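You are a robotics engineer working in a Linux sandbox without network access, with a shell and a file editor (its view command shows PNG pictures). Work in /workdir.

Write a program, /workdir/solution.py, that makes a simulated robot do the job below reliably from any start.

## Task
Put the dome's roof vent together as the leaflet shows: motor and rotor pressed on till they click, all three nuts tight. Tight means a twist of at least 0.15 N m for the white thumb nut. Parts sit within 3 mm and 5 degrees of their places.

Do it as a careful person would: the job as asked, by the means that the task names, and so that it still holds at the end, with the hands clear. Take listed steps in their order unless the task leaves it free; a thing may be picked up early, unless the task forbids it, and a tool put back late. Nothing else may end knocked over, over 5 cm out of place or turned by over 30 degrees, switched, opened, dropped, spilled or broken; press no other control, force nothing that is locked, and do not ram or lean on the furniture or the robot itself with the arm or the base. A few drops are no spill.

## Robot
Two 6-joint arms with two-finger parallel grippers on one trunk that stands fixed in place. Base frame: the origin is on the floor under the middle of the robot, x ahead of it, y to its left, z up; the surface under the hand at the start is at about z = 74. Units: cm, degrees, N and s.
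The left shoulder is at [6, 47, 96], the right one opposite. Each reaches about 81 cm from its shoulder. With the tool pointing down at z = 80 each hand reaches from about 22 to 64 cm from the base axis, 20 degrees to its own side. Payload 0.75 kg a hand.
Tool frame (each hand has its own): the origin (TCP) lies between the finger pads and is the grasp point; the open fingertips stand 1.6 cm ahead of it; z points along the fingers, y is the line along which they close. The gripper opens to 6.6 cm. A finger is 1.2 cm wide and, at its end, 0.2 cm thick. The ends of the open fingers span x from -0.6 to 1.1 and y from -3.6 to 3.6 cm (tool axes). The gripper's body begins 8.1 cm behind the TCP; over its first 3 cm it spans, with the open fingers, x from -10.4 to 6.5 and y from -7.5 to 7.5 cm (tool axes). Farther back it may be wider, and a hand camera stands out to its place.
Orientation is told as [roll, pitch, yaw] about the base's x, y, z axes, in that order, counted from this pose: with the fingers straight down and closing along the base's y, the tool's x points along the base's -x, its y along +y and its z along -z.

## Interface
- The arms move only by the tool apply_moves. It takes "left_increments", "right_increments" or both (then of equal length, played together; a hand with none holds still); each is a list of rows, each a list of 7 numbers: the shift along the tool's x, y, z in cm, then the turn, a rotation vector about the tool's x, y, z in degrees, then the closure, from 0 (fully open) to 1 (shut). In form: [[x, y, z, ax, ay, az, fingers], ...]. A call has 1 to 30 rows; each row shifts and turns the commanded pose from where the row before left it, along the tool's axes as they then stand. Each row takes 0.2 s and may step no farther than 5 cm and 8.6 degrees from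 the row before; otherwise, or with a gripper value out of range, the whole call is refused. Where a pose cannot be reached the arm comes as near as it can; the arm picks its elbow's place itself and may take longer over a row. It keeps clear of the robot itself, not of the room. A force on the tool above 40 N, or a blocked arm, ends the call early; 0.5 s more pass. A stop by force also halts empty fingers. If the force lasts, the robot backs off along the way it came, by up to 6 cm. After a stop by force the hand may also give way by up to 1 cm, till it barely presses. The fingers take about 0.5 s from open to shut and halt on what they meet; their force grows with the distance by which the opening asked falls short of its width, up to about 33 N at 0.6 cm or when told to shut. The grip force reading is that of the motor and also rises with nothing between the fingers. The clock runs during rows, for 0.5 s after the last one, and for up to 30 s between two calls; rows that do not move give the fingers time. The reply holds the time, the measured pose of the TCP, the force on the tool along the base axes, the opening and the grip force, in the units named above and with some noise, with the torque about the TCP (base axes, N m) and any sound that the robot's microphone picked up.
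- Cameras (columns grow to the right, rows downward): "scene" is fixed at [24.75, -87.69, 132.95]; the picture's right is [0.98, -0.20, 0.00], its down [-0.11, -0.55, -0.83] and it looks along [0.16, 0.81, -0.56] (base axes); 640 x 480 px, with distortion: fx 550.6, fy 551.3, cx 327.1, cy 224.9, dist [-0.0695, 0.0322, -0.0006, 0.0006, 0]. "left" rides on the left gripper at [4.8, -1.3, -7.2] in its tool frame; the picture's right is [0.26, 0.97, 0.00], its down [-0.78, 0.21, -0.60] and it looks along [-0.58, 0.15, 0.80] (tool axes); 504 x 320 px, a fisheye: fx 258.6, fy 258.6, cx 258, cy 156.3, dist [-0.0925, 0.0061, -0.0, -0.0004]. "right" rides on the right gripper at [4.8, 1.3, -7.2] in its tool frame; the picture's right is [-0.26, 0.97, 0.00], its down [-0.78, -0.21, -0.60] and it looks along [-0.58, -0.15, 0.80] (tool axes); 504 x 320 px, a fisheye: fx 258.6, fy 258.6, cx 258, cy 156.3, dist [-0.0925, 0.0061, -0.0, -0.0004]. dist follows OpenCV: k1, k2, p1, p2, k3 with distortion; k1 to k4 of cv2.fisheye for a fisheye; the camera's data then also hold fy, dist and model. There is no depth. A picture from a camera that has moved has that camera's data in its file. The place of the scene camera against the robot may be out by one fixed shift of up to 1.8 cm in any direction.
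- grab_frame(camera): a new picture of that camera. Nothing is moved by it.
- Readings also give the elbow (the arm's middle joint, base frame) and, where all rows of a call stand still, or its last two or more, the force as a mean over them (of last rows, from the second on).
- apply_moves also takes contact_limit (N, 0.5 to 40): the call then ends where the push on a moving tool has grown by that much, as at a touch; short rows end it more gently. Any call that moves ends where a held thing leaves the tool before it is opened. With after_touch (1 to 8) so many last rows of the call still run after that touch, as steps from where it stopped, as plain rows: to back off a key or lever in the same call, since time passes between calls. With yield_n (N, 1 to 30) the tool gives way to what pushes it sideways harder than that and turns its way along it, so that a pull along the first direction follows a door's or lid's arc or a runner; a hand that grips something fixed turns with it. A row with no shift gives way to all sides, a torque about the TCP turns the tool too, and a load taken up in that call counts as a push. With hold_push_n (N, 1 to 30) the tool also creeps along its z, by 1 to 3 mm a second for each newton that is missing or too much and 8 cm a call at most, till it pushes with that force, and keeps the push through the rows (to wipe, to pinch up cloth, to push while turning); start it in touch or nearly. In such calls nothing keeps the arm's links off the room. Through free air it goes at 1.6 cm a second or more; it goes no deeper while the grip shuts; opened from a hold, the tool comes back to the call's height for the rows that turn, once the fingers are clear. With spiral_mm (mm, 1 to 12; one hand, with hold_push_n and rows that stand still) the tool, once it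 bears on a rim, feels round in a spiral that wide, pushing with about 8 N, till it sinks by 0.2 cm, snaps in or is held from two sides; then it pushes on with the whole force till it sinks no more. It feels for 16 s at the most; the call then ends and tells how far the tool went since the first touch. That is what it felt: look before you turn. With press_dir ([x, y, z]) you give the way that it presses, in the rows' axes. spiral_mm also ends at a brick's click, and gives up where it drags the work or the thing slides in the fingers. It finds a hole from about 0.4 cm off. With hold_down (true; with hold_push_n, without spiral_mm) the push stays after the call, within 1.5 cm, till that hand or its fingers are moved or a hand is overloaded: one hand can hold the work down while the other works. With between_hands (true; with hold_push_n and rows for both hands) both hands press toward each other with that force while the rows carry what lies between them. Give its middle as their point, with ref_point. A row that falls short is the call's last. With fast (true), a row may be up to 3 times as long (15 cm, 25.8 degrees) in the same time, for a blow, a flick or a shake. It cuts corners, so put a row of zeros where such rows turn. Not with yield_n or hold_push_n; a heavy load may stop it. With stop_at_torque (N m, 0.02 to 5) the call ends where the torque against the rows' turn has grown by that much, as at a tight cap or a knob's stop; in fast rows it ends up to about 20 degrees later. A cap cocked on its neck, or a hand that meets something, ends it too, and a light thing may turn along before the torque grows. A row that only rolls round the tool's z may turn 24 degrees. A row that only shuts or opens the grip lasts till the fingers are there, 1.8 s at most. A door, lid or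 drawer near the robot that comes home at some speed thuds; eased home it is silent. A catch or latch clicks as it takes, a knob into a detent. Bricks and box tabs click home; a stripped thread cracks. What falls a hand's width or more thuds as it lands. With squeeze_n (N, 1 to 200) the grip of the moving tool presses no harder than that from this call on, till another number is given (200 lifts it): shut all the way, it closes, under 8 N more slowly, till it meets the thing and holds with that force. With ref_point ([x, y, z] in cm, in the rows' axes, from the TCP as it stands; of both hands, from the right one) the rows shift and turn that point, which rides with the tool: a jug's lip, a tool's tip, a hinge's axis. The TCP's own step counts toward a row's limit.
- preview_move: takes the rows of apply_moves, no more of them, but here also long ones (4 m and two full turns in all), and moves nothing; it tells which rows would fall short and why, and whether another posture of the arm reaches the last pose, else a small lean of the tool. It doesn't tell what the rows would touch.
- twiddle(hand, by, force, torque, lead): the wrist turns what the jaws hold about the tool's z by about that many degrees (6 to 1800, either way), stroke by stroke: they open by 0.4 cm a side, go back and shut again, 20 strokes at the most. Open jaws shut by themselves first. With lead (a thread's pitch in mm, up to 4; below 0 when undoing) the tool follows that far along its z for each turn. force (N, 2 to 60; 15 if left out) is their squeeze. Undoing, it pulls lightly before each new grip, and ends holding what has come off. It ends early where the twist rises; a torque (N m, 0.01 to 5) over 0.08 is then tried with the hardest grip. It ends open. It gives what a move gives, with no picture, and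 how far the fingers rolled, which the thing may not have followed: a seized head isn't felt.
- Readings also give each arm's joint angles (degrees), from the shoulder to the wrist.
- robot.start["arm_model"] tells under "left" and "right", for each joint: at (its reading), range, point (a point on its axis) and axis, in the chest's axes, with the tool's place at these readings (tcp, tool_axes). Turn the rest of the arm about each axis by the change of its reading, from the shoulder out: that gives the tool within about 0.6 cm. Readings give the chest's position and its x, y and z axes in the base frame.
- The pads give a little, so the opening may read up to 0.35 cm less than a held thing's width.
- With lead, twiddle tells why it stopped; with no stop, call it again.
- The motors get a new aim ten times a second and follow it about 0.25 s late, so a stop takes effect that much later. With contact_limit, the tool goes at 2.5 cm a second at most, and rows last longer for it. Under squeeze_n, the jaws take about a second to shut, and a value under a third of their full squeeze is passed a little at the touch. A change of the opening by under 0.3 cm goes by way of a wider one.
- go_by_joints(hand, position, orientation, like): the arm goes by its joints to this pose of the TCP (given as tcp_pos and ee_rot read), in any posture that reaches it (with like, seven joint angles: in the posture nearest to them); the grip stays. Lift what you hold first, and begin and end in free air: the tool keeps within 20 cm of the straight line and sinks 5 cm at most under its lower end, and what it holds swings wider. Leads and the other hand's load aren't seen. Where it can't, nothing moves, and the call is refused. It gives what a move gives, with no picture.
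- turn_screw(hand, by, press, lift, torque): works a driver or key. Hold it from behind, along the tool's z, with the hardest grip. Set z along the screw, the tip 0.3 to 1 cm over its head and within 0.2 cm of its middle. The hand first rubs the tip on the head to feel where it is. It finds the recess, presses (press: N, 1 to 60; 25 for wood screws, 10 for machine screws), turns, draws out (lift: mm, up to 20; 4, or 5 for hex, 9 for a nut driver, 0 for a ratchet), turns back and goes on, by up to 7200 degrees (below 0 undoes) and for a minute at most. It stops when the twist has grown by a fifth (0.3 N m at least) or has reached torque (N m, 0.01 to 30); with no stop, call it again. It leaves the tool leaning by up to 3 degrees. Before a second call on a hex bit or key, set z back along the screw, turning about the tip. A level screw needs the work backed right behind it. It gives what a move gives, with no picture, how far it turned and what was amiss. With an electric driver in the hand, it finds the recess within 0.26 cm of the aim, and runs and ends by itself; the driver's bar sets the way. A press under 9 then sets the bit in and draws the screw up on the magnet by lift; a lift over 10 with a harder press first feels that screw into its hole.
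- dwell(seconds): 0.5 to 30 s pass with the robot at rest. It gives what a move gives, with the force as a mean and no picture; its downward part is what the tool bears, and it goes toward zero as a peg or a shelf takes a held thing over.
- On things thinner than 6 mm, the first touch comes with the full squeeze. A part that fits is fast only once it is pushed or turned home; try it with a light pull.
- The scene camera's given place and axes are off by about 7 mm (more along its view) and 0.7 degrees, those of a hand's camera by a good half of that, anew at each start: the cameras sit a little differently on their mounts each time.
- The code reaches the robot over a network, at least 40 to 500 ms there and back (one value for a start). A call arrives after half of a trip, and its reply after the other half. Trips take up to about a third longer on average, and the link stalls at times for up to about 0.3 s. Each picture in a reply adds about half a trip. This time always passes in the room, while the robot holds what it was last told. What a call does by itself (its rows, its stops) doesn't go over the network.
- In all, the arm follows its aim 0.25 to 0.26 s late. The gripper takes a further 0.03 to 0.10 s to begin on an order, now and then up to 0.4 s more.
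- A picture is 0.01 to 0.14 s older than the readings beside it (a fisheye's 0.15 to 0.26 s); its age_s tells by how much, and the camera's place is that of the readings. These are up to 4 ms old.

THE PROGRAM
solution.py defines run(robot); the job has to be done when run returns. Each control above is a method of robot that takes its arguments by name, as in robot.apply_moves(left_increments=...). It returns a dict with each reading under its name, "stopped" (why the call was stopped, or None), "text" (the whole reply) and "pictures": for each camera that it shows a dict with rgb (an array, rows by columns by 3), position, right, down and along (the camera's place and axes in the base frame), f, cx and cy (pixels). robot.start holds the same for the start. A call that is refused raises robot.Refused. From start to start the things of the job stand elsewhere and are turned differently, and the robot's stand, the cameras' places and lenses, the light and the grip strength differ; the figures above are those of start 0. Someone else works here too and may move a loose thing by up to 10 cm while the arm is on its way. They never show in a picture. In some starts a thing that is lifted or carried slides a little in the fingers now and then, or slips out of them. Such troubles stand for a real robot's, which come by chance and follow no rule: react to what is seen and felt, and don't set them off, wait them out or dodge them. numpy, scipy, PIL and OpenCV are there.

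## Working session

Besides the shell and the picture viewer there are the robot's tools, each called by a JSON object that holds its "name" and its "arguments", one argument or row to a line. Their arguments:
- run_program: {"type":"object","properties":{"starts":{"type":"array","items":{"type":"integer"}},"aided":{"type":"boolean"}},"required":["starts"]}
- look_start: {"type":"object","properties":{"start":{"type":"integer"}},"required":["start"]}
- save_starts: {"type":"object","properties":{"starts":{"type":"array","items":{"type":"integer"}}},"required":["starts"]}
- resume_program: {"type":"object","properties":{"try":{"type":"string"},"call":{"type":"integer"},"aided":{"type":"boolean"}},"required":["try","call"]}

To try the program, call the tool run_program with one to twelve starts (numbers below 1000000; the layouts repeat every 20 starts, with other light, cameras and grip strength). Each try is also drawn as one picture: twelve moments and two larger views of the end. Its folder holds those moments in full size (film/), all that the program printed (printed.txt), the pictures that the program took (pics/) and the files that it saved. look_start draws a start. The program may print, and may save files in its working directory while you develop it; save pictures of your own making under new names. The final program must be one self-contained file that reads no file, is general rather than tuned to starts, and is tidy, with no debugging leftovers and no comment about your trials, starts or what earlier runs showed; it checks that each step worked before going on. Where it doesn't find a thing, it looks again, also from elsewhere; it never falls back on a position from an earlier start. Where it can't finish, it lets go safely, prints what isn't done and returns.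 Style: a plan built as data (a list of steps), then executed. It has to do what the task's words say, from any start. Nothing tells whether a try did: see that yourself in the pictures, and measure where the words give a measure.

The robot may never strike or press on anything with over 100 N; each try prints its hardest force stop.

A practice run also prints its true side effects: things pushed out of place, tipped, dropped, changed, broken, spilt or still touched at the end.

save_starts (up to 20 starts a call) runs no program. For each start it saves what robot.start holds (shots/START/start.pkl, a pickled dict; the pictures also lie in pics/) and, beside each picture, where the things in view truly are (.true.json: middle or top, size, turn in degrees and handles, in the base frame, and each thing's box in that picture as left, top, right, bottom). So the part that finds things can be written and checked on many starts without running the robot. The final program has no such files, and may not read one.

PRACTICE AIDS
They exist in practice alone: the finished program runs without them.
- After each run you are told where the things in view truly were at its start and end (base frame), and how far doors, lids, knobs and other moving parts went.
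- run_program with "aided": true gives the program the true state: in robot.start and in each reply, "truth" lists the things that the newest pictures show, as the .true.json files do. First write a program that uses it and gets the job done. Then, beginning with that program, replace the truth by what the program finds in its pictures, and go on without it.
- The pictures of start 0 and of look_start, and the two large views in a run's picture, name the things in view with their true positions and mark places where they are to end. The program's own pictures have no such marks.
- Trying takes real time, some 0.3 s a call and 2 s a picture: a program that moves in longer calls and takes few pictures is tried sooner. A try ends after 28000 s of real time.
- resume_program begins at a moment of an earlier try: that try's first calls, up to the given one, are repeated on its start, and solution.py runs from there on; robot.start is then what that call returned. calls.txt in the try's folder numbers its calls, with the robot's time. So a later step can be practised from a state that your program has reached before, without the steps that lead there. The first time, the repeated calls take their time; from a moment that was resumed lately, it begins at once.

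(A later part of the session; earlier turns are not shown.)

```bash
cd /workdir; cat src/d_parts.py src/c_fit.py
```

```text
# ---------------------------------------------------------------- the parts (cm, origin under the middle)

FLANGE_TOP, CUP_FLOOR, CUP_TOP, LEDGE, RIM_TOP, POST_TOP, STUD_TOP = 0.7, 0.8, 1.7, 3.4, 4.2, 6.24, 7.5
MOTOR_TOP, SHAFT_TOP, HUB_TOP, SCREEN_TOP, PLATE_TOP, KNOB_TOP, NUT_TOP = 2.43, 3.5, 1.93, 2.73, 0.38, 2.02, 1.65
STUDS = [6.8 * heading(angle) for angle in (0, 120, 240)]


def housing_shape():
    shape = Shape().ring(8.21, FLANGE_TOP, 1, count=96, name="flange").ring(5.61, LEDGE, 1, side=1)
    shape.ring(4.757, RIM_TOP, -1, count=72).ring(5.057, RIM_TOP, 1, count=72)
    shape.ring(2.018, CUP_TOP, 1, count=36, name="cup").ring(1.56, CUP_TOP, -1, side=-1, count=24)
    shape.solid(4.79, 5.03, 0, RIM_TOP).solid(4.8, 5.6, LEDGE - 0.3, LEDGE).solid(1.68, 1.95, 0, CUP_TOP)
    for stud in STUDS:
        shape.wall(0.703, 1.2, POST_TOP - 0.5, at=stud, count=10, name="post")
        shape.ring(0.66, POST_TOP, 1, at=stud, count=14, name="post")
        shape.solid(0, 0.68, 0, POST_TOP, stud).solid(0, 0.25, 0, STUD_TOP, stud)
        for side in (1, -1):
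            offset = 0.31 * side * np.cross(UP, unit(stud)) + 0.67 * UP
            shape.line(2.3 * unit(stud) + offset, 4.4 * unit(stud) + offset, -side, name="spoke")
    return shape


def motor_shape():
    shape = Shape().ring(1.49, MOTOR_TOP, name="top").ring(1.535, 0, side=1, count=24)
    shape.ring(1.6, 2.02, side=1, name="band").ring(1.6, 1.235, side=1, name="band")
    return shape.wall(1.6, 0.4, 2.0).solid(0, 1.45, 0, MOTOR_TOP).solid(0, 0.17, 0, SHAFT_TOP)


def rotor_shape():
    shape = Shape().ring(1.187, HUB_TOP, count=32, name="hub").solid(0, 1.15, 0, HUB_TOP)
    for angle in range(0, 360, 72):
        root_low, tip_low, tip_high, root_high = np.array(
            [[2, -1.19, 0.19], [4.067, -1.666, 0.18], [4.067, 1.666, 0.87], [2, 1.19, 0.84]]) @ turn([0, 0, angle]).T
        shape.line(root_low, tip_low).line(tip_low, tip_high, count=7).line(tip_high, root_high)
    return shape


def screen_shape():
    inner, outer, foot = 5.18, 5.557, 0.06
    shape = Shape().ring(outer, SCREEN_TOP, -1, side=-1, count=96).ring(inner, SCREEN_TOP, 1, side=1, count=96)
    shape.ring(outer, foot, -1, side=1, count=96).ring(inner, foot, 1, side=-1, count=96)
    return shape.solid(inner, outer, foot, SCREEN_TOP)


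def hood_shape():
    shape = Shape().ring(8.215, PLATE_TOP, 1, count=96, name="plate").ring(2.08, KNOB_TOP, -1)
    shape.solid(0, 2.66, 0, KNOB_TOP).solid(0, 8.2, 0, PLATE_TOP)
    for angle in range(0, 360, 30):
        for radius, half, shade, count in ((5.475, 1.1, -1, 4), (3.03, 0.5, 1, 2)):
            middle, across = radius * heading(angle) + 0.435 * UP, half * heading(angle + 90)
            shape.line(middle - across, middle + across, shade, count)
        for side in (1, -1):
            along, offset = heading(angle + 15), 0.1 * side * heading(angle + 105) + 0.435 * UP
            shape.line(3.4 * along + offset, 5.4 * along + offset, -side, count=3)
    for stud in STUDS:
        shape.ring(0.33, PLATE_TOP, -1, at=stud, count=12, name="hole")
    return shape


def nut_shape():
    shape = Shape().ring(1.258, NUT_TOP).ring(0.319, NUT_TOP, -1, count=16, name="hole")
    return shape.ring(1.258, 0.7, side=1, count=32).solid(0, 1.25, 0.7, NUT_TOP).solid(0, 0.7, 0, 0.7)


@dataclass(eq=False)
class Part:
    """A kind of part: its looks, how it is held and where it goes on the housing."""
    name: str
    shape: Shape
    radius: float
    height: float
    mark: tuple            # the ring by which it is spotted: radius, z, blur, colour weights, sidedness, contrast
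    least: float           # the lowest score of a fit that counts as seeing it
    period: float = 0.0    # the turn after which it looks the same, 0 if it is round
    opening: float = 6.6   # of the fingers as they come down on it
    width: float = 0.0     # of the fingers when they hold it
    hold: tuple = (0, 0, 0)  # where the fingertips go: ahead of, left of and above its origin
    most_tilt: float = 0.0  # of the hand that fits it
    entry: float = 0.0     # height at which it first meets what it goes on
    seat: float = 0.0      # height at which it belongs
    cover: Shape = None    # what it hides of other things, if that is more than its shape does

    def __post_init__(self):
        self.cover = self.cover or self.shape

    def spread(self, shift, angle):
        """The likely error of its pose, for a fit."""
        return [shift, shift, shift, angle, angle, 2 * angle if self.period else 0.1]


LIGHT, ORANGE = np.ones(3) / 3, np.array([1.0, 0.0, -1.0])
HOUSING = Part("housing", housing_shape(), 8.2, 8.3, (8.2, 0.7, 0.2, LIGHT, 1, 0.03), 0.56, 120)
MOTOR = Part("motor", motor_shape(), 1.6, SHAFT_TOP, (1.5, 2.4, 0.12, LIGHT, 2, 0.015), 0.55,
             opening=5.5, width=3.06, hold=(0.0, 0, 1.3), most_tilt=8, entry=CUP_TOP, seat=CUP_FLOOR)
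ROTOR = Part("rotor", rotor_shape(), 4.4, HUB_TOP, (4.2, 0.5, 0.9, ORANGE, 1, 0.15), 0.6, 72,
             opening=5.0, width=2.24, hold=(0.0, 0, 1.15), most_tilt=8, entry=CUP_FLOOR + SHAFT_TOP, seat=3.3,
             cover=Shape().solid(0, 4.3, 0.2, 0.8).solid(0, 1.2, 0, HUB_TOP))
SCREEN = Part("screen", screen_shape(), 5.6, SCREEN_TOP, (5.4, 1.4, 0.3, LIGHT, 2, 0.03), 0.58,
              opening=3.0, width=0.32, hold=(0.0, -5.37, 1.4), most_tilt=8, entry=RIM_TOP, seat=LEDGE)
HOOD = Part("hood", hood_shape(), 8.2, KNOB_TOP, (5.5, 0.44, 0.3, -ORANGE, 1, 0.05), 0.55, 120,
            opening=6.6, width=5.25, hold=(0.2, 0, 0.85), most_tilt=38, entry=STUD_TOP, seat=POST_TOP)
NUT = Part("nut", nut_shape(), 1.3, NUT_TOP, (1.26, 1.65, 0.12, LIGHT, 1, 0.03), 0.72,
           opening=4.5, width=2.33, hold=(-0.1, 0, 0.6), most_tilt=2, entry=STUD_TOP, seat=POST_TOP + PLATE_TOP)

WITH_MOTOR = HOUSING.shape.carrying(MOTOR.shape, MOTOR.seat)
WITH_ROTOR = HOUSING.shape.carrying(ROTOR.cover, ROTOR.seat)
WITH_SCREEN = WITH_ROTOR.carrying(SCREEN.shape, SCREEN.seat)
WITH_HOOD = WITH_SCREEN.carrying(HOOD.shape, HOOD.seat)


# ---------------------------------------------------------------- finding parts

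TABLE = 74.0
CELL = 0.2
BENCH = np.stack(np.meshgrid(np.arange(18, 68, CELL), np.arange(-54, 26, CELL), [TABLE]), -1)[:, :, 0]


def hints(picture, part, lift=0.0, count=6):
    """The spots on the bench, or lift above it, where the picture looks most like the part's ring."""
    radius, z, blur, tint, sidedness, faint = part.mark
    pixels = picture.project(apply(inverse(picture.camera), BENCH + (lift + z) * UP))
    flat = cv2.GaussianBlur(np.log(sample(picture.smooth, pixels) + 25) @ tint, (0, 0), blur / CELL)
    along_y, along_x = np.gradient(flat * blur / CELL)
    slope = along_x + 1j * along_y
    field = (slope / np.hypot(np.abs(slope), faint)) ** sidedness * picture.shows(pixels)
    steps = CELL * np.arange(-int(1.5 * radius / CELL), int(1.5 * radius / CELL) + 1)
    inward = -steps - 1j * steps[:, None]
    ring = np.exp(-0.5 * ((np.abs(inward) - radius) / (0.08 + 0.025 * radius)) ** 2)
    kernel = ring * np.exp(1j * sidedness * np.angle(inward)) / ring.sum()
    score = sum(cv2.filter2D(half(field), -1, half(kernel), borderType=cv2.BORDER_CONSTANT) for half in (np.real, np.imag))
    spots = []
    while len(spots) < count and score.max() > 0.25:
        spots.append(BENCH[np.unravel_index(score.argmax(), score.shape)])
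        score[norm(BENCH - spots[-1]) < max(2.0, 0.5 * radius)] = 0
    return [spot + lift * UP for spot in spots]


def best(fits):
    return max(fits, key=lambda fit: fit.score)


def spun(place, period):
    """A pose turned in small steps through all the ways that look different."""
    return [place @ pose(rotation=turn([0, 0, yaw])) for yaw in np.arange(-period / 2, period / 2, 5)] or [place]


def track(sight, guess, spread, reach, reaches=(6, 4, 3, 2, 2)):
    """The best fit within reach pixels of a guess."""
    return best(Fit([sight], start, spread, reaches, guess) for start in (guess, sweep(sight, guess, reach)[1]))


def recognise(sight, spot, period):
    """The best fit of an upright shape near a spot, whichever way it is turned."""
    eye = sight.camera[:3, 3]

    def centred(place, reach):
        score, place = sweep(sight, place, reach)
        ray = place[:3, 3] - eye
        return score, shifted(place, ray * (spot[2] - place[2, 3]) / min(ray[2], -1))
    _, middle = centred(pose(spot), 12)
    if period:
        turned = (centred(place, 4) for place in spun(pose(spot), period) + spun(middle, period))
        starts = [place for _, place in sorted(turned, key=lambda found: -found[0])[:8]]
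    else:
        starts = [pose(spot), middle] + [shifted(middle, 0.011 * norm(spot - eye) * heading(way)) for way in range(0, 360, 60)]
    return best(Fit([sight], start, [2, 2, 0.3, 0.7, 0.7, 10 if period else 0.1]) for start in starts)


def tinge(sight, place, radius, z):
    """The colour, as logarithms, on the near side of a ring about an upright part."""
    to_camera = inverse(sight.camera) @ place
    towards = bearing(inverse(to_camera)[:3, 3])
    points = [radius * heading(towards + angle) + z * UP for angle in range(-50, 51, 10)]
    return np.median(np.log(sample(sight.picture.smooth, sight.picture.project(apply(to_camera, points))) + 25), 0)


def convincing(sight, part, fit):
    """Whether a fit shows the part itself and not something like it."""
    eye = apply(inverse(fit.place), sight.camera[:3, 3])
    if fit.score < part.least or norm(eye) > 52 or fit.count < min(0.5 * sight.shape.outline(eye)[-1].sum(), 70):
        return False
    if part is MOTOR:
        return (tinge(sight, fit.place, 1.6, 1.63) - tinge(sight, fit.place, 2.8, 0)) @ ORANGE < -0.12
    if part is ROTOR:
        return (tinge(sight, fit.place, 0.7, HUB_TOP) - tinge(sight, fit.place, 5.5, 0)) @ ORANGE > 0.15
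    if part is NUT:
        return fit.share("hole") > 0.6 and (tinge(sight, fit.place, 0.8, NUT_TOP) - tinge(sight, fit.place, 0, NUT_TOP)) @ LIGHT > 0.12
    return True


def sightings(picture, part, shape=None, near=(), lift=0.0):
    """Fits of all parts of a kind that stand upright in a picture, the clearest first."""
    sight, found = Sight(picture, shape or part.shape), []
    fits = [recognise(sight, spot, part.period) for spot in [*near, *hints(picture, part, lift, 7 if part.radius < 2 else 3)]]
    for fit in sorted(fits, key=lambda fit: -fit.score):
        if convincing(sight, part, fit) and all(apart(fit.place, other.place) > 2 for other in found):
            found.append(fit)
    return found if part is NUT else found[:1]


# ---------------------------------------------------------------- outlines and their fit to pictures

class Shape:
    """The edges of a part made of upright round pieces, and the solids that hide them.

    An edge's shade is +1 where it is lighter on its left (inside, for a ring), -1 where
    it is darker there and 0 where that depends on the light.
    """

    def __init__(self):
        self.edges, self.solids = [], []

    def ring(self, radius, z, shade=0, side=0, at=(0, 0), count=48, name=""):
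        """A level circle; side +1 keeps the half that faces the camera, -1 the other."""
        angles = (np.arange(count) + 0.5) * 2 * np.pi / count
        outward = np.column_stack([np.cos(angles), np.sin(angles), np.zeros(count)])
        points = outward * radius + [at[0], at[1], z]
        tangents = np.cross(UP, outward)

        def trace(eye):
            facing = np.sum(outward * (eye - points), 1)
            return points, tangents, facing * side >= 0
        self.edges.append((trace, shade, name))
        return self

    def wall(self, radius, low, high, shade=0, at=(0, 0), count=5, name=""):
        """The two upright borders of a cylinder."""
        heights = np.tile(np.linspace(low, high, count), 2)
        hands = np.repeat([1.0, -1.0], count)

        def trace(eye):
            towards = eye[:2] - at[:2]
            angles = np.arctan2(towards[1], towards[0]) + hands * np.arccos(radius / max(norm(towards), radius))
            points = np.column_stack([at[0] + radius * np.cos(angles), at[1] + radius * np.sin(angles), heights])
            return points, hands[:, None] * UP, np.full(2 * count, norm(towards) > radius + 0.15 * (eye[2] - high))
        self.edges.append((trace, shade, name))
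        return self

    def line(self, start, end, shade=0, count=5, name=""):
        start, end = np.array(start, float), np.array(end, float)
        points = start + ((np.arange(count) + 0.5) / count)[:, None] * (end - start)
        tangents = np.tile(unit(end - start), (count, 1))
        self.edges.append((lambda eye: (points, tangents, np.ones(count, bool)), shade, name))
        return self

    def solid(self, inner, outer, low, high, at=(0, 0)):
        self.solids.append((np.array(at[:2], float), inner, outer, low, high))
        return self

    def carrying(self, other, z):
        """A new shape: this one with another standing at height z on its axis."""
        def raised(trace):
            def moved(eye):
                points, tangents, shown = trace(eye - z * UP)
                return points + z * UP, tangents, shown
            return moved
        both = Shape()
        both.edges = self.edges + [(raised(trace), shade, name) for trace, shade, name in other.edges]
        both.solids = self.solids + [(*solid[:3], solid[3] + z, solid[4] + z) for solid in other.solids]
        return both

    def hides(self, points, eye, margin=-0.04):
        """Which points lie behind the solids, these grown by margin."""
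        hidden = np.zeros(len(points), bool)
        way = eye - points
        rise = np.where(np.abs(way[:, 2]) < 1e-6, 1e-6, way[:, 2])
        for at, inner, outer, low, high in self.solids:
            ends = np.sort([(low - margin - points[:, 2]) / rise, (high + margin - points[:, 2]) / rise], 0).clip(0, 1)
            offset = points[:, :2] - at
            closest = (-np.sum(offset * way[:, :2], 1) / np.maximum(np.sum(way[:, :2] ** 2, 1), 1e-9)).clip(*ends)
            least, first, last = (norm(offset + way[:, :2] * part[:, None]) for part in (closest, *ends))
            hidden |= (ends[1] > ends[0]) & (least < outer + margin) & (np.maximum(first, last) > inner - margin)
        return hidden

    def outline(self, eye):
        """Points, tangents, shades, names and visibility of the edges as seen from eye."""
        traces = [trace(eye) for trace, _, _ in self.edges]
        points, tangents, shown = (np.concatenate(column) for column in zip(*traces))
        sizes = [len(trace[0]) for trace in traces]
        shades = np.repeat([edge[1] for edge in self.edges], sizes)
        names = np.repeat([edge[2] for edge in self.edges], sizes)
        return points, tangents, shades, names, shown & ~self.hides(points, eye)


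class Sight:
    """A shape in one picture; poses are given in a frame in which the camera stands at `camera`."""

    def __init__(self, picture, shape, camera=None, covers=()):
        self.picture, self.shape, self.covers = picture, shape, covers
        self.camera = picture.camera if camera is None else camera

    def trace(self, place):
        """The visible edge points of the shape standing at place."""
        to_camera = inverse(self.camera) @ place
        eye = inverse(to_camera)[:3, 3]
        points, tangents, shades, names, shown = self.shape.outline(eye)
        for shape, other in self.covers:
            across = inverse(other) @ place
            shown &= ~shape.hides(apply(across, points), apply(across, eye), 0.12)
        pixels = self.picture.project(apply(to_camera, points))
        along = unit(self.picture.project(apply(to_camera, points + 0.01 * tangents)) - pixels)
        keep = np.flatnonzero(shown & self.picture.shows(pixels))
        left = np.column_stack([along[:, 1], -along[:, 0]])
        return Trace(to_camera, keep, points[keep], pixels[keep], left[keep], shades[keep], names[keep])

    def match(self, trace, reach):
        """For each traced point, the offset in pixels of the likeliest edge within reach, and its weight."""
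        steps = np.arange(-reach - 1, reach + 1.01, 0.5)
        spots = trace.pixels[:, None] + steps[:, None] * trace.left[:, None]
        along = trace.left[:, None, ::-1] * [1, -1]
        values = sum(sample(self.picture.smooth, spots + shift * along) for shift in (-1.0, 0.0, 1.0)) / 3
        slope = values[:, 2:] - values[:, :-2]
        size = edge_size(slope, trace.shades[:, None]) * self.picture.shows(spots[:, 1:-1])
        before, here, after = size[:, :-2], size[:, 1:-1], size[:, 2:]
        contrast = here / (values[:, 2:-2].mean(2) + 25) * ((here >= before) & (here > after))
        best = np.argmax(np.sqrt(contrast) * np.exp(-0.5 * (steps[2:-2] / (0.7 * reach)) ** 2), 1)
        rows = np.arange(len(best))
        a, b, c = before[rows, best], here[rows, best], after[rows, best]
        offsets = steps[2:-2][best] + np.clip(0.25 * (c - a) / np.maximum(2 * b - a - c, 1e-6), -0.25, 0.25)
        return offsets, np.clip((contrast[rows, best] - 0.015) / 0.06, 0, 1)


class Trace:
    def __init__(self, to_camera, index, points, pixels, left, shades, names):
        self.to_camera, self.index, self.points, self.pixels = to_camera, index, points, pixels
        self.left, self.shades, self.names = left, shades, names


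def edge_size(slope, shades):
    """Size of a colour slope, or zero where it runs against the expected shade."""
    return np.sqrt(np.mean(slope ** 2, -1)) * (slope.mean(-1) * shades >= 0)


class Fit:
    """The pose at which shapes' edges lie on those of their pictures.

    spread holds the pose's likely error around `expected` (cm along and degrees about its own
    axes). score is the share of the visible edge points that were found.
    """

    def __init__(self, sights, start, spread, reaches=(6, 4, 3, 2, 2), expected=None):
        self.place = start
        expected = start if expected is None else expected
        stiffness = 1 / np.asarray(spread, float) ** 2
        for reach in reaches:
            slopes, offsets, weights, _ = self.measure(sights, reach)
            drift = inverse(expected) @ self.place
            drift = np.concatenate([drift[:3, 3], turn_of(drift)])
            step = np.zeros(6)
            for width in np.array([0.8, 0.5, 0.35, 0.3]) * reach:
                trust = weights / (1 + ((offsets - slopes @ step) / width) ** 2) ** 2
                normal = slopes.T @ (slopes * trust[:, None]) + np.diag(stiffness)
                step = np.linalg.solve(normal, slopes.T @ (trust * offsets) - stiffness * drift)
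            self.place = self.place @ pose(step[:3], turn(step[3:]))
        _, offsets, weights, self.names = self.measure(sights, 3)
        self.found = np.minimum(2 * weights, 1) * np.exp(-0.5 * (offsets / 0.9) ** 2)
        self.count = len(offsets)
        self.score = float(self.found.sum() / max(self.count, 15))
        self.error = np.sqrt(np.diag(np.linalg.inv(normal)))

    def measure(self, sights, reach):
        columns = []
        for sight in sights:
            trace = sight.trace(self.place)
            moves = [np.broadcast_to(axis, trace.points.shape) for axis in np.eye(3)]
            moves += [np.radians(np.cross(axis, trace.points)) for axis in np.eye(3)]
            moved = sight.picture.project(apply(trace.to_camera, trace.points + 0.01 * np.array(moves)))
            slopes = np.sum((moved - trace.pixels) * trace.left, 2).T / 0.01
            columns.append((slopes, *sight.match(trace, reach), trace.names))
        return [np.concatenate(column) for column in zip(*columns)]

    def share(self, name):
        """Share of the visible points of the named edges that were found."""
        chosen = self.names == name
        return float(self.found[chosen].sum() / max(chosen.sum(), 3))


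def sweep(sight, place, reach):
    """Slides the outline over the picture by up to reach pixels; gives the best score and pose."""
    trace = sight.trace(place)
    if len(trace.points) < 8:
        return 0.0, place
    thin = slice(None, None, len(trace.points) // 160 + 1)
    steps = np.arange(-reach, reach + 0.1, 2.0)
    shifts = np.stack(np.meshgrid(steps, steps), -1).reshape(-1, 2)
    spots = trace.pixels[thin] + shifts[:, None]
    ahead, behind = (sample(sight.picture.blurred, spots + way * trace.left[thin]) for way in (1.5, -1.5))
    contrast = edge_size(ahead - behind, trace.shades[thin]) / ((ahead + behind).mean(2) / 2 + 25)
    shown = sight.picture.shows(spots)
    scores = np.sum(np.minimum(contrast / 0.2, 1) * shown, 1) / np.maximum(shown.sum(1), 0.8 * shown.shape[1])
    best = np.argmax(scores)
    middle = trace.pixels.mean(0)
    slide = swing(sight.picture.ray(middle), sight.picture.ray(middle + shifts[best]))
    centre = apply(trace.to_camera, trace.points.mean(0))
    return float(scores[best]), pose(sight.camera[:3, :3] @ (slide @ centre - centre)) @ place
```

```bash
cd /workdir; cat src/a_geometry.py src/b_picture.py dev/spy.py; cat dev/t17.py dev/t18.py dev/v.py dev/show.py
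```

```text
from dataclasses import dataclass

import cv2
import numpy as np
from scipy.spatial.transform import Rotation

UP = np.array([0.0, 0.0, 1.0])
FINGERS_DOWN = np.diag([-1.0, 1.0, -1.0])


# ---------------------------------------------------------------- geometry

def turn(vector):
    """Rotation matrix of a rotation vector in degrees."""
    return Rotation.from_rotvec(np.radians(np.asarray(vector, float))).as_matrix()


def turn_of(matrix):
    """Rotation vector, in degrees, of a rotation matrix."""
    return Rotation.from_matrix(matrix[:3, :3]).as_rotvec(degrees=True)


def pose(position=(0, 0, 0), rotation=None):
    result = np.eye(4)
    result[:3, 3] = position
    if rotation is not None:
        result[:3, :3] = rotation
    return result


def inverse(frame):
    return pose(-frame[:3, :3].T @ frame[:3, 3], frame[:3, :3].T)


def apply(frame, points):
    return np.asarray(points, float) @ frame[:3, :3].T + frame[:3, 3]


def norm(vectors):
    return np.linalg.norm(vectors, axis=-1)


def unit(vectors):
    return vectors / np.maximum(norm(vectors), 1e-9)[..., None]


def wrap(angle, period=360.0):
    return (angle + period / 2) % period - period / 2


def bearing(vector):
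    return float(np.degrees(np.arctan2(vector[1], vector[0])))


def heading(angle):
    return np.array([np.cos(np.radians(angle)), np.sin(np.radians(angle)), 0.0])


def swing(source, target):
    """The shortest rotation that takes one unit vector to another."""
    axis = np.cross(source, target)
    return turn(unit(axis) * np.degrees(np.arctan2(norm(axis), source @ target)))


def lean_of(frame):
    """Angle between a frame's z axis and the z axis it is given in."""
    return float(np.degrees(np.arccos(np.clip(frame[2, 2], -1, 1))))


def apart(frame, other):
    """Distance between two frames as seen from above."""
    return float(norm(frame[:2, 3] - other[:2, 3]))


def gap(target, frame):
    """Shift (cm) and turn (degrees) from a frame to a target, along the base's axes."""
    return np.concatenate([target[:3, 3] - frame[:3, 3], turn_of(target[:3, :3] @ frame[:3, :3].T)])


def shifted(frame, shift, spin=(0, 0, 0)):
    """The frame moved along, and turned about, the base's axes."""
    return pose(frame[:3, 3] + shift, turn(spin) @ frame[:3, :3])


def between(frame, target, step, angle):
    """Poses on the straight way to a target, at most step cm and angle degrees apart."""
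    way = gap(target, frame)
    count = int(max(norm(way[:3]) / step, norm(way[3:]) / angle)) + 1
    return [shifted(frame, *np.split(way * index / count, 2)) for index in range(1, count + 1)]


def upright(frame):
    """The frame turned by the least angle that makes its z axis point up."""
    return pose(frame[:3, 3], swing(frame[:3, 2], UP) @ frame[:3, :3])


def hand_axes(yaw, tilt=0.0):
    """Tool axes with the fingers down, raised by tilt towards the direction yaw."""
    return turn([0, 0, yaw]) @ turn([0, -tilt, 0]) @ FINGERS_DOWN


# ---------------------------------------------------------------- pictures

class Picture:
    """One picture with its lens, its camera's pose and a mask of usable pixels."""

    def __init__(self, data):
        self.rgb = np.asarray(data["rgb"]).astype(np.float32)
        self.smooth, self.blurred = (cv2.GaussianBlur(self.rgb, (0, 0), width) for width in (0.6, 1.2))
        self.focal = np.array([data["f"], data.get("fy", data["f"])], float)
        self.middle = np.array([data["cx"], data["cy"]], float)
        self.dist = np.array(data.get("dist", np.zeros(5)), float)
        self.fisheye = data.get("model") == "fisheye"
        axes = np.column_stack([data["right"], data["down"], data["along"]])
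        self.camera = pose(data["position"], Rotation.from_matrix(axes).as_matrix())
        rows, columns = np.indices(self.rgb.shape[:2])
        self.usable = np.ones(rows.shape, np.uint8)
        if self.fisheye:
            self.usable[np.hypot(columns - self.middle[0], rows - self.middle[1]) > 0.985 * self.focal[0]] = 0

    def project(self, points):
        """Pixels of points given in the camera's frame."""
        flat, depth, k = points[..., :2], points[..., 2], self.dist
        if self.fisheye:
            radius = np.maximum(norm(flat), 1e-9)
            angle = np.minimum(np.arctan2(radius, depth), 1.6)
            a2 = angle ** 2
            bent = flat * (angle * (1 + a2 * (k[0] + a2 * (k[1] + a2 * (k[2] + a2 * k[3])))) / radius)[..., None]
        else:
            flat = flat / np.maximum(depth, 1e-3)[..., None]
            x, y = flat[..., 0], flat[..., 1]
            r2 = x * x + y * y
            gain = 1 + r2 * (k[0] + r2 * (k[1] + r2 * k[4]))
            bent = np.stack([x * gain + 2 * k[2] * x * y + k[3] * (r2 + 2 * x * x),
                             y * gain + 2 * k[3] * x * y + k[2] * (r2 + 2 * y * y)], -1)
        return bent * self.focal + self.middle

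    def ray(self, pixel):
        """Unit vector, in the camera's frame, through a pixel."""
        matrix = np.array([[self.focal[0], 0, self.middle[0]], [0, self.focal[1], self.middle[1]], [0, 0, 1]])
        undistort = cv2.fisheye.undistortPoints if self.fisheye else cv2.undistortPoints
        flat = undistort(np.array(pixel, float).reshape(1, 1, 2), matrix, self.dist)
        return unit(np.append(flat.ravel(), 1.0))

    def shows(self, pixels):
        return sample(self.usable, pixels, cv2.INTER_NEAREST, cv2.BORDER_CONSTANT) > 0


def sample(image, pixels, mode=cv2.INTER_LINEAR, border=cv2.BORDER_REPLICATE):
    """Values of an image at an array of pixels."""
    flat = pixels.reshape(-1, 2).astype(np.float32)
    padded = np.zeros((len(flat) // 1024 + 1, 1024, 2), np.float32)
    padded.reshape(-1, 2)[:len(flat)] = flat
    values = cv2.remap(image, padded, None, mode, borderMode=border)
    return values.reshape((-1,) + image.shape[2:])[:len(flat)].reshape(pixels.shape[:-1] + image.shape[2:])




import pickle, sys, time, traceback, os
np.set_printoptions(precision=2, suppress=True, linewidth=250)
LOG = []; ABORT = True; SPY = [None]; MAXTROUBLE = 99
def desc(T): return 'None' if T is None else '%s y%.1f t%s' % (T[:3, 3], bearing(T[:3, 0]), np.degrees(T[:2, 2]).round(1))
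class Spy:
    def __init__(self, robot):
        self._r = robot; self.Refused = robot.Refused; self.start = dict(robot.start); self.n = 0
        self.truth = robot.start.get('truth'); self.t = 0
        self.f = open('moves.txt', 'w'); SPY[0] = self
    def __getattr__(self, name):
        if name.startswith('__'): raise AttributeError(name)
        def call(**k):
            r = getattr(self._r, name)(**k); self.n += 1
            self.truth = r.get('truth', self.truth); self.t = r.get('t', self.t)
            if name != 'grab_frame' and 't' in r:
                s = 'left' if 'left_increments' in k or k.get('hand') == 'left' else 'right'
                extra = {a: b for a, b in r.items() if not a.startswith(('left_', 'right_', 'chest', 'stopped in', 'stops so far', 'left joints', 'right joints')) and a not in ('t', 'text', 'pictures', 'truth') and b is not None}
                st = [f.name for f in traceback.extract_stack() if f.name not in ('call', 'play', 'send', 'follow', 'wrapper')][-3:]
                print(self.n, r['t'], '/'.join(st), s[0], *['%s=%s' % (a[-4:], len(b) if 'incr' in a else np.round(b, 2)) for a, b in k.items()], r[s + '_tcp_pos'], r[s + '_ee_rot'], 'F', r[s + '_ft_force'], 'T', r[s + '_torque'], 'w', r[s + '_width'], r[s + '_gripper_force'], extra or '', file=self.f, flush=True)
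                if extra: print('   !', self.n, r['t'], name, extra)
                if ABORT and any(w in str(extra) for w in ('other arm', 'leant', 'blocked')): raise RuntimeError('abort')
            elif r.get('heard'): print('   !', self.n, name, r['heard'])
            return r
        return call
    def true(self, word):
        return [t for t in self.truth or [] if word in t['name']]
    def tell(self, *words):
        return ' | '.join('%s %s y%g t%g' % (t['name'].split()[-1], t['centre'], t['yaw'], t['tilt']) for w in words for t in self.true(w))
_look = Hand.look
def look(self):
    p = _look(self)
    LOG.append(dict(n=self.robot.n, side=self.side, rgb=p.rgb.astype(np.uint8), camera=p.camera.copy(), mount=self.mount.copy(), width=self.width, truth=self.robot.truth,
                    load=self.load and self.load.name, grasp=self.grasp.copy(), site=JOB[0].site, site_left=JOB[0].site_from_left, wanted=[w.name for w in JOB[0].wanted], turned=dict(JOB[0].turned),
                    lens=(p.focal, p.middle, p.dist), where=[f.name for f in traceback.extract_stack() if f.name != 'wrapper'][-7:-1]))
    return p
Hand.look = look
JOB = [None]
_track = track
def track(sight, guess, *a):
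    f = _track(sight, guess, *a); SC.append('%.2f/%d' % (f.score, f.count)); return f
_recognise = recognise
def recognise(*a, **k):
    f = _recognise(*a, **k)
    if f.score > .5: SC.append('r%.2f' % f.score)
    return f
SC = []
def short(x):
    if isinstance(x, Part): return x.name
    if isinstance(x, Hand): return x.side
    if isinstance(x, np.ndarray): return desc(x) if x.shape == (4, 4) else str(x)
    if isinstance(x, (list, tuple)): return '[' + ', '.join(map(short, x)) + ']'
    if isinstance(x, float): return '%.2f' % x
    return str(x) if isinstance(x, (int, str, bool, np.bool_)) else ''
def watch(name, before=False):
    fn = getattr(Job, name, None)
    if not fn: return
    def wrapper(self, *a, **k):
        spy = SPY[0]
        if before: print('>', spy.n, spy.t, name, *map(short, a)); return fn(self, *a, **k)
        SC.clear(); r = 'RAISED'
        try:
            r = fn(self, *a, **k); return r
        finally:
            R = self.right; w = R.load.name if R.load else next((x.name for x in a if isinstance(x, Part)), 'nut')
            tr = ' | '.join('%s y%g t%g' % (t['centre'], t['yaw'], t['tilt']) for t in spy.true(w) + spy.true('housing') if 'nut' not in t['name'] or min(norm(t['centre'][:2] - h.tool[:2, 3]) for h in (R, self.left)) < 4)
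            print('  ', spy.n, name, short(r), ' '.join(SC) if name != 'notice' else ' '.join('%s%s' % (k.name[0], p[:2, 3].round(1)) for k, p in self.loose), 'G %s %s' % (R.grasp[:3, 3], np.degrees(R.grasp[:2, 2]).round(1)) if R.load else '', 'TRUE ' + tr if tr and name != 'notice' else '', 'b%s' % R.bias[1:5].round(1) if name == 'overlook' else '')
    setattr(Job, name, wrapper)
for _n in ('gauge', 'overlook', 'notice', 'sits', 'stroke', 'take', 'see_nut', 'inspect'): watch(_n)
for _n in ('take', 'put_down', 'insert', 'press_home', 'start_nut', 'run_down', 'tighten', 'recover', 'stand_by', 'let_go', 'set_upright'): watch(_n, True)
PARTS = {p.name: p for p in (HOUSING, MOTOR, ROTOR, SCREEN, HOOD, NUT)}
SHAPES = [HOUSING.shape, WITH_MOTOR, WITH_ROTOR, WITH_SCREEN, WITH_HOOD]
class Pk(pickle.Pickler):
    def persistent_id(self, o):
        if isinstance(o, Part): return o.name
        if isinstance(o, Shape): return SHAPES.index(o)
class Upk(pickle.Unpickler):
    def persistent_load(self, i): return PARTS[i] if isinstance(i, str) else SHAPES[i]
def checkpoint(job, tag):
    d = {k: v for k, v in job.__dict__.items() if k not in ('left', 'right')}
    for h in (job.left, job.right): d[h.side] = {k: v for k, v in h.__dict__.items() if k not in ('robot', 'arm')}
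    d['n'] = SPY[0].n; d['model'] = SPY[0].start['arm_model']
    with open('ck%s.pkl' % tag, 'wb') as f: Pk(f).dump(d)
    print('CHECK', tag, SPY[0].n, 't', SPY[0].t, 'real %.0f' % (time.time() - T0), 'lag', job.right.lag.ravel().round(1))
RESUME = None; T0 = time.time(); LAST = 99
_init = Job.__init__
def init(self, robot):
    _init(self, robot); JOB[0] = self
    print([(h.calibrated, h.mount[:3, 3]) for h in (self.right, self.left)])
    if RESUME:
        d = Upk(open('/workdir/runs/%s/ck%d.pkl' % RESUME, 'rb')).load()
        for h in (self.left, self.right): h.__dict__.update(d.pop(h.side))
        robot.n = d.pop('n') + 3; d.pop('model'); self.__dict__.update(d)
Job.__init__ = init
_carry = carry_out
def carry_out(job, name, *a):
    i = [s[0] for s in PLAN].index(name)
    if RESUME and i < RESUME[1] or i > LAST: return True
    checkpoint(job, i); print('==', name)
    return _carry(job, name, *a)
def spied(main):
    def run(robot):
        spy = Spy(robot)
        if RESUME:
            spy.start = dict(robot.dwell(seconds=0.5))
            spy.start['arm_model'] = Upk(open('/workdir/runs/%s/ck%d.pkl' % RESUME, 'rb')).load()['model']
            spy.start['pictures'] = {c: robot.grab_frame(camera=c)['pictures'][c] for c in ('left', 'right')}
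        out = sys.stdout; sys.stdout = open('out.txt', 'w', buffering=1)
        try:
            main(spy)
        except Exception:
            traceback.print_exc(file=sys.stdout); traceback.print_exc(file=out)
        finally:
            sys.stdout = out
            for r in LOG: r['png'] = cv2.imencode('.png', r.pop('rgb'))[1]
            pickle.dump(LOG, open('log.pkl', 'wb'))
            print(''.join([l[:130] for l in open('out.txt') if l[0].isalpha() and not l.startswith('CHECK')][-8:]), 'real %.0f cpu %.0f' % (time.time() - T0, time.process_time()))
    return run
run = spied(run)
from v import *
from data import survey_set
import time,multiprocessing as mp
D=survey_set()
for run in sys.argv[1].split(','):
    for d in sorted(glob.glob('/workdir/runs/%s*'%run)):
        last=None
        for r in log(d.split('/')[-1]):
            if r['truth'] and ('views' in r['where'] or (r['where'][-1]=='take' and last!='take')): r['tag']=d[-9:]+'/%d'%r['n'];D.append(r)
            last=r['where'][-1]
def one(a):
    i,name=a;r=D[i];part=PARTS[name];P=pic(r);c=P.camera[:3,3];S=Sight(P,part.shape);out=[]
    if name=='housing' and 'motor' not in r.get('wanted',['motor']): return out
    T=[t for t in tr(r,name) if 'foot_top_z' in t and t['foot_top_z'][0]<74.3];H=tr(r,'housing')
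    F=[f for f in sightings(P,part) if name=='housing' or not H or apart(f.place,tpose(H[0]))>8.2]
    ang=lambda f,t:norm(unit(f.place[:3,3]-c)-unit(tpose(t)[:3,3]-c))
    for t in T:
        g=tpose(t);vis=len(S.trace(g).points)/max(part.shape.outline(apply(inverse(g),c))[-1].sum(),1)
        m=[f for f in F if ang(f,t)<.13 or apart(f.place,g)<2.5]
        if m: out.append(('ok',round(m[0].score,2),r['tag']))
        elif vis>.9 and norm(c-g[:3,3])<45: out.append(('miss',int(norm(c-g[:3,3])),r['tag']))
    for f in F:
        if not any(ang(f,t)<.13 or apart(f.place,tpose(t))<2.5 for t in T): out.append(('false',round(f.score,2),r['tag'],f.place[:3,3].round().tolist()))
    return out
with mp.Pool(2) as pool:
  for name in sys.argv[2:]:
    t0=time.time();R=sum(pool.map(one,[(i,name) for i in range(len(D))]),[])
    ok=sorted(a[1] for a in R if a[0]=='ok');print(name,len(ok),ok[:5],np.median(ok),round(time.time()-t0))
    for k in('miss','false'): x=[a[1:] for a in R if a[0]==k];print('  ',k,len(x),x[:14])
import sys;sys.argv=['','022,025']
exec(open('t17.py').read().split('def one')[0])
G=[];B=[]
def ringv(S,place,radius,z):
    return np.log(sample(S.picture.smooth,S.picture.project(apply(inverse(S.camera)@place,[radius*heading(a)+z*UP for a in range(0,360,15)])))+25)
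for r in D:
    P=pic(r);c=P.camera[:3,3];S=Sight(P,MOTOR.shape)
    T=[t for t in tr(r,'motor') if 'foot_top_z' in t and t['foot_top_z'][0]<74.3];H=tr(r,'housing')
    ang=lambda p,t:norm(unit(p-c)-unit(tpose(t)[:3,3]-c))
    hs=hints(P,MOTOR,0,12);got=False
    for k,h in enumerate(hs):
        true=T and (ang(h,T[0])<.1)
        if H and norm(h-tpose(H[0])[:3,3])<8.2: continue
        f=recognise(S,h,0);band=tinge(S,f.place,1.6,1.63);v=ringv(S,f.place,1.05,MOTOR_TOP)
        if norm(c-f.place[:3,3])>52 or f.count<50: continue
        rec=(r['tag'],k,round(f.score,2),*np.round([f.share('top'),np.abs(v-np.roll(v,2,0)).mean(),f.place[2,3]-74,(band-v.mean(0))@ORANGE,v.mean(0)@ORANGE],2).tolist())
        if true and not got: G.append(rec);got=True
        elif not true and f.score>.58: B.append(rec+(min(r['truth'],key=lambda t:norm(t['centre']-h))['name'][-5:],))
print(np.percentile([g[1:] for g in G],[0,5,25,50,75,95,100],axis=0));print(len(B))
for b in B:
    if b[3]>.6 and b[4]<.06 and abs(b[5])<.7: print(b)
from dims import *
PARTS = {p.name: p for p in (HOUSING, MOTOR, ROTOR, SCREEN, HOOD, NUT)}
def built(r):
    w=r['wanted']
    return WITH_HOOD if 'hood' not in w else WITH_SCREEN if 'screen' not in w else WITH_ROTOR if 'rotor' not in w else WITH_MOTOR if 'motor' not in w else HOUSING.shape
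def at(L,n): return [r for r in L if r['n']>=n][0]
def tr(r,w): return [t for t in r['truth'] if w in t['name']]
if __name__=='__main__':
    ims=[]
    for a in sys.argv[1].split(','):
        if ':' in a: run,a=a.split(':');L=log(run)
        r=at(L,int(a));P=pic(r);cov=[];im=None
        if r['load'] and r['side']=='right':
            p=PARTS[r['load']];cov=[(p.shape,P.tool@r['grasp'])];im=draw(Sight(P,p.shape),P.tool@r['grasp'],2,gamma=.75)
        S=Sight(P,built(r),covers=cov);f=track(S,r['site'] if r['side']=='right' or r['site_left'] is None else r['site_left'],[1,1,.5,1,1,3],24)
        im=draw(S,f.place,2,img=im,gamma=.75);cv2.putText(im,'%d %.2f'%(r['n'],f.score),(4,20),0,.6,(0,255,255));ims.append(im)
    mont(ims,'/workdir/pics/b.png',2,float(sys.argv[2]) if len(sys.argv)>2 else .9)
from dims import *
# show.py run idx,idx,... scale cols [x0,y0,x1,y1]
L=log(sys.argv[1])
box=list(map(int,sys.argv[5].split(','))) if len(sys.argv)>5 else [0,0,504,320]
ims=[]
for a in sys.argv[2].split(','):
    r=[r for r in L if r['n']>=int(a[1:])][0] if a[0]=='n' else L[int(a)]
    im=(255*(r['rgb'][box[1]:box[3],box[0]:box[2],::-1]/255.)**.75).astype(np.uint8).copy();cv2.putText(im,str(r['n']),(2,12),0,.4,(0,255,255));ims.append(im)
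mont(ims,'/workdir/pics/b.png',int(sys.argv[4]),float(sys.argv[3]))
```

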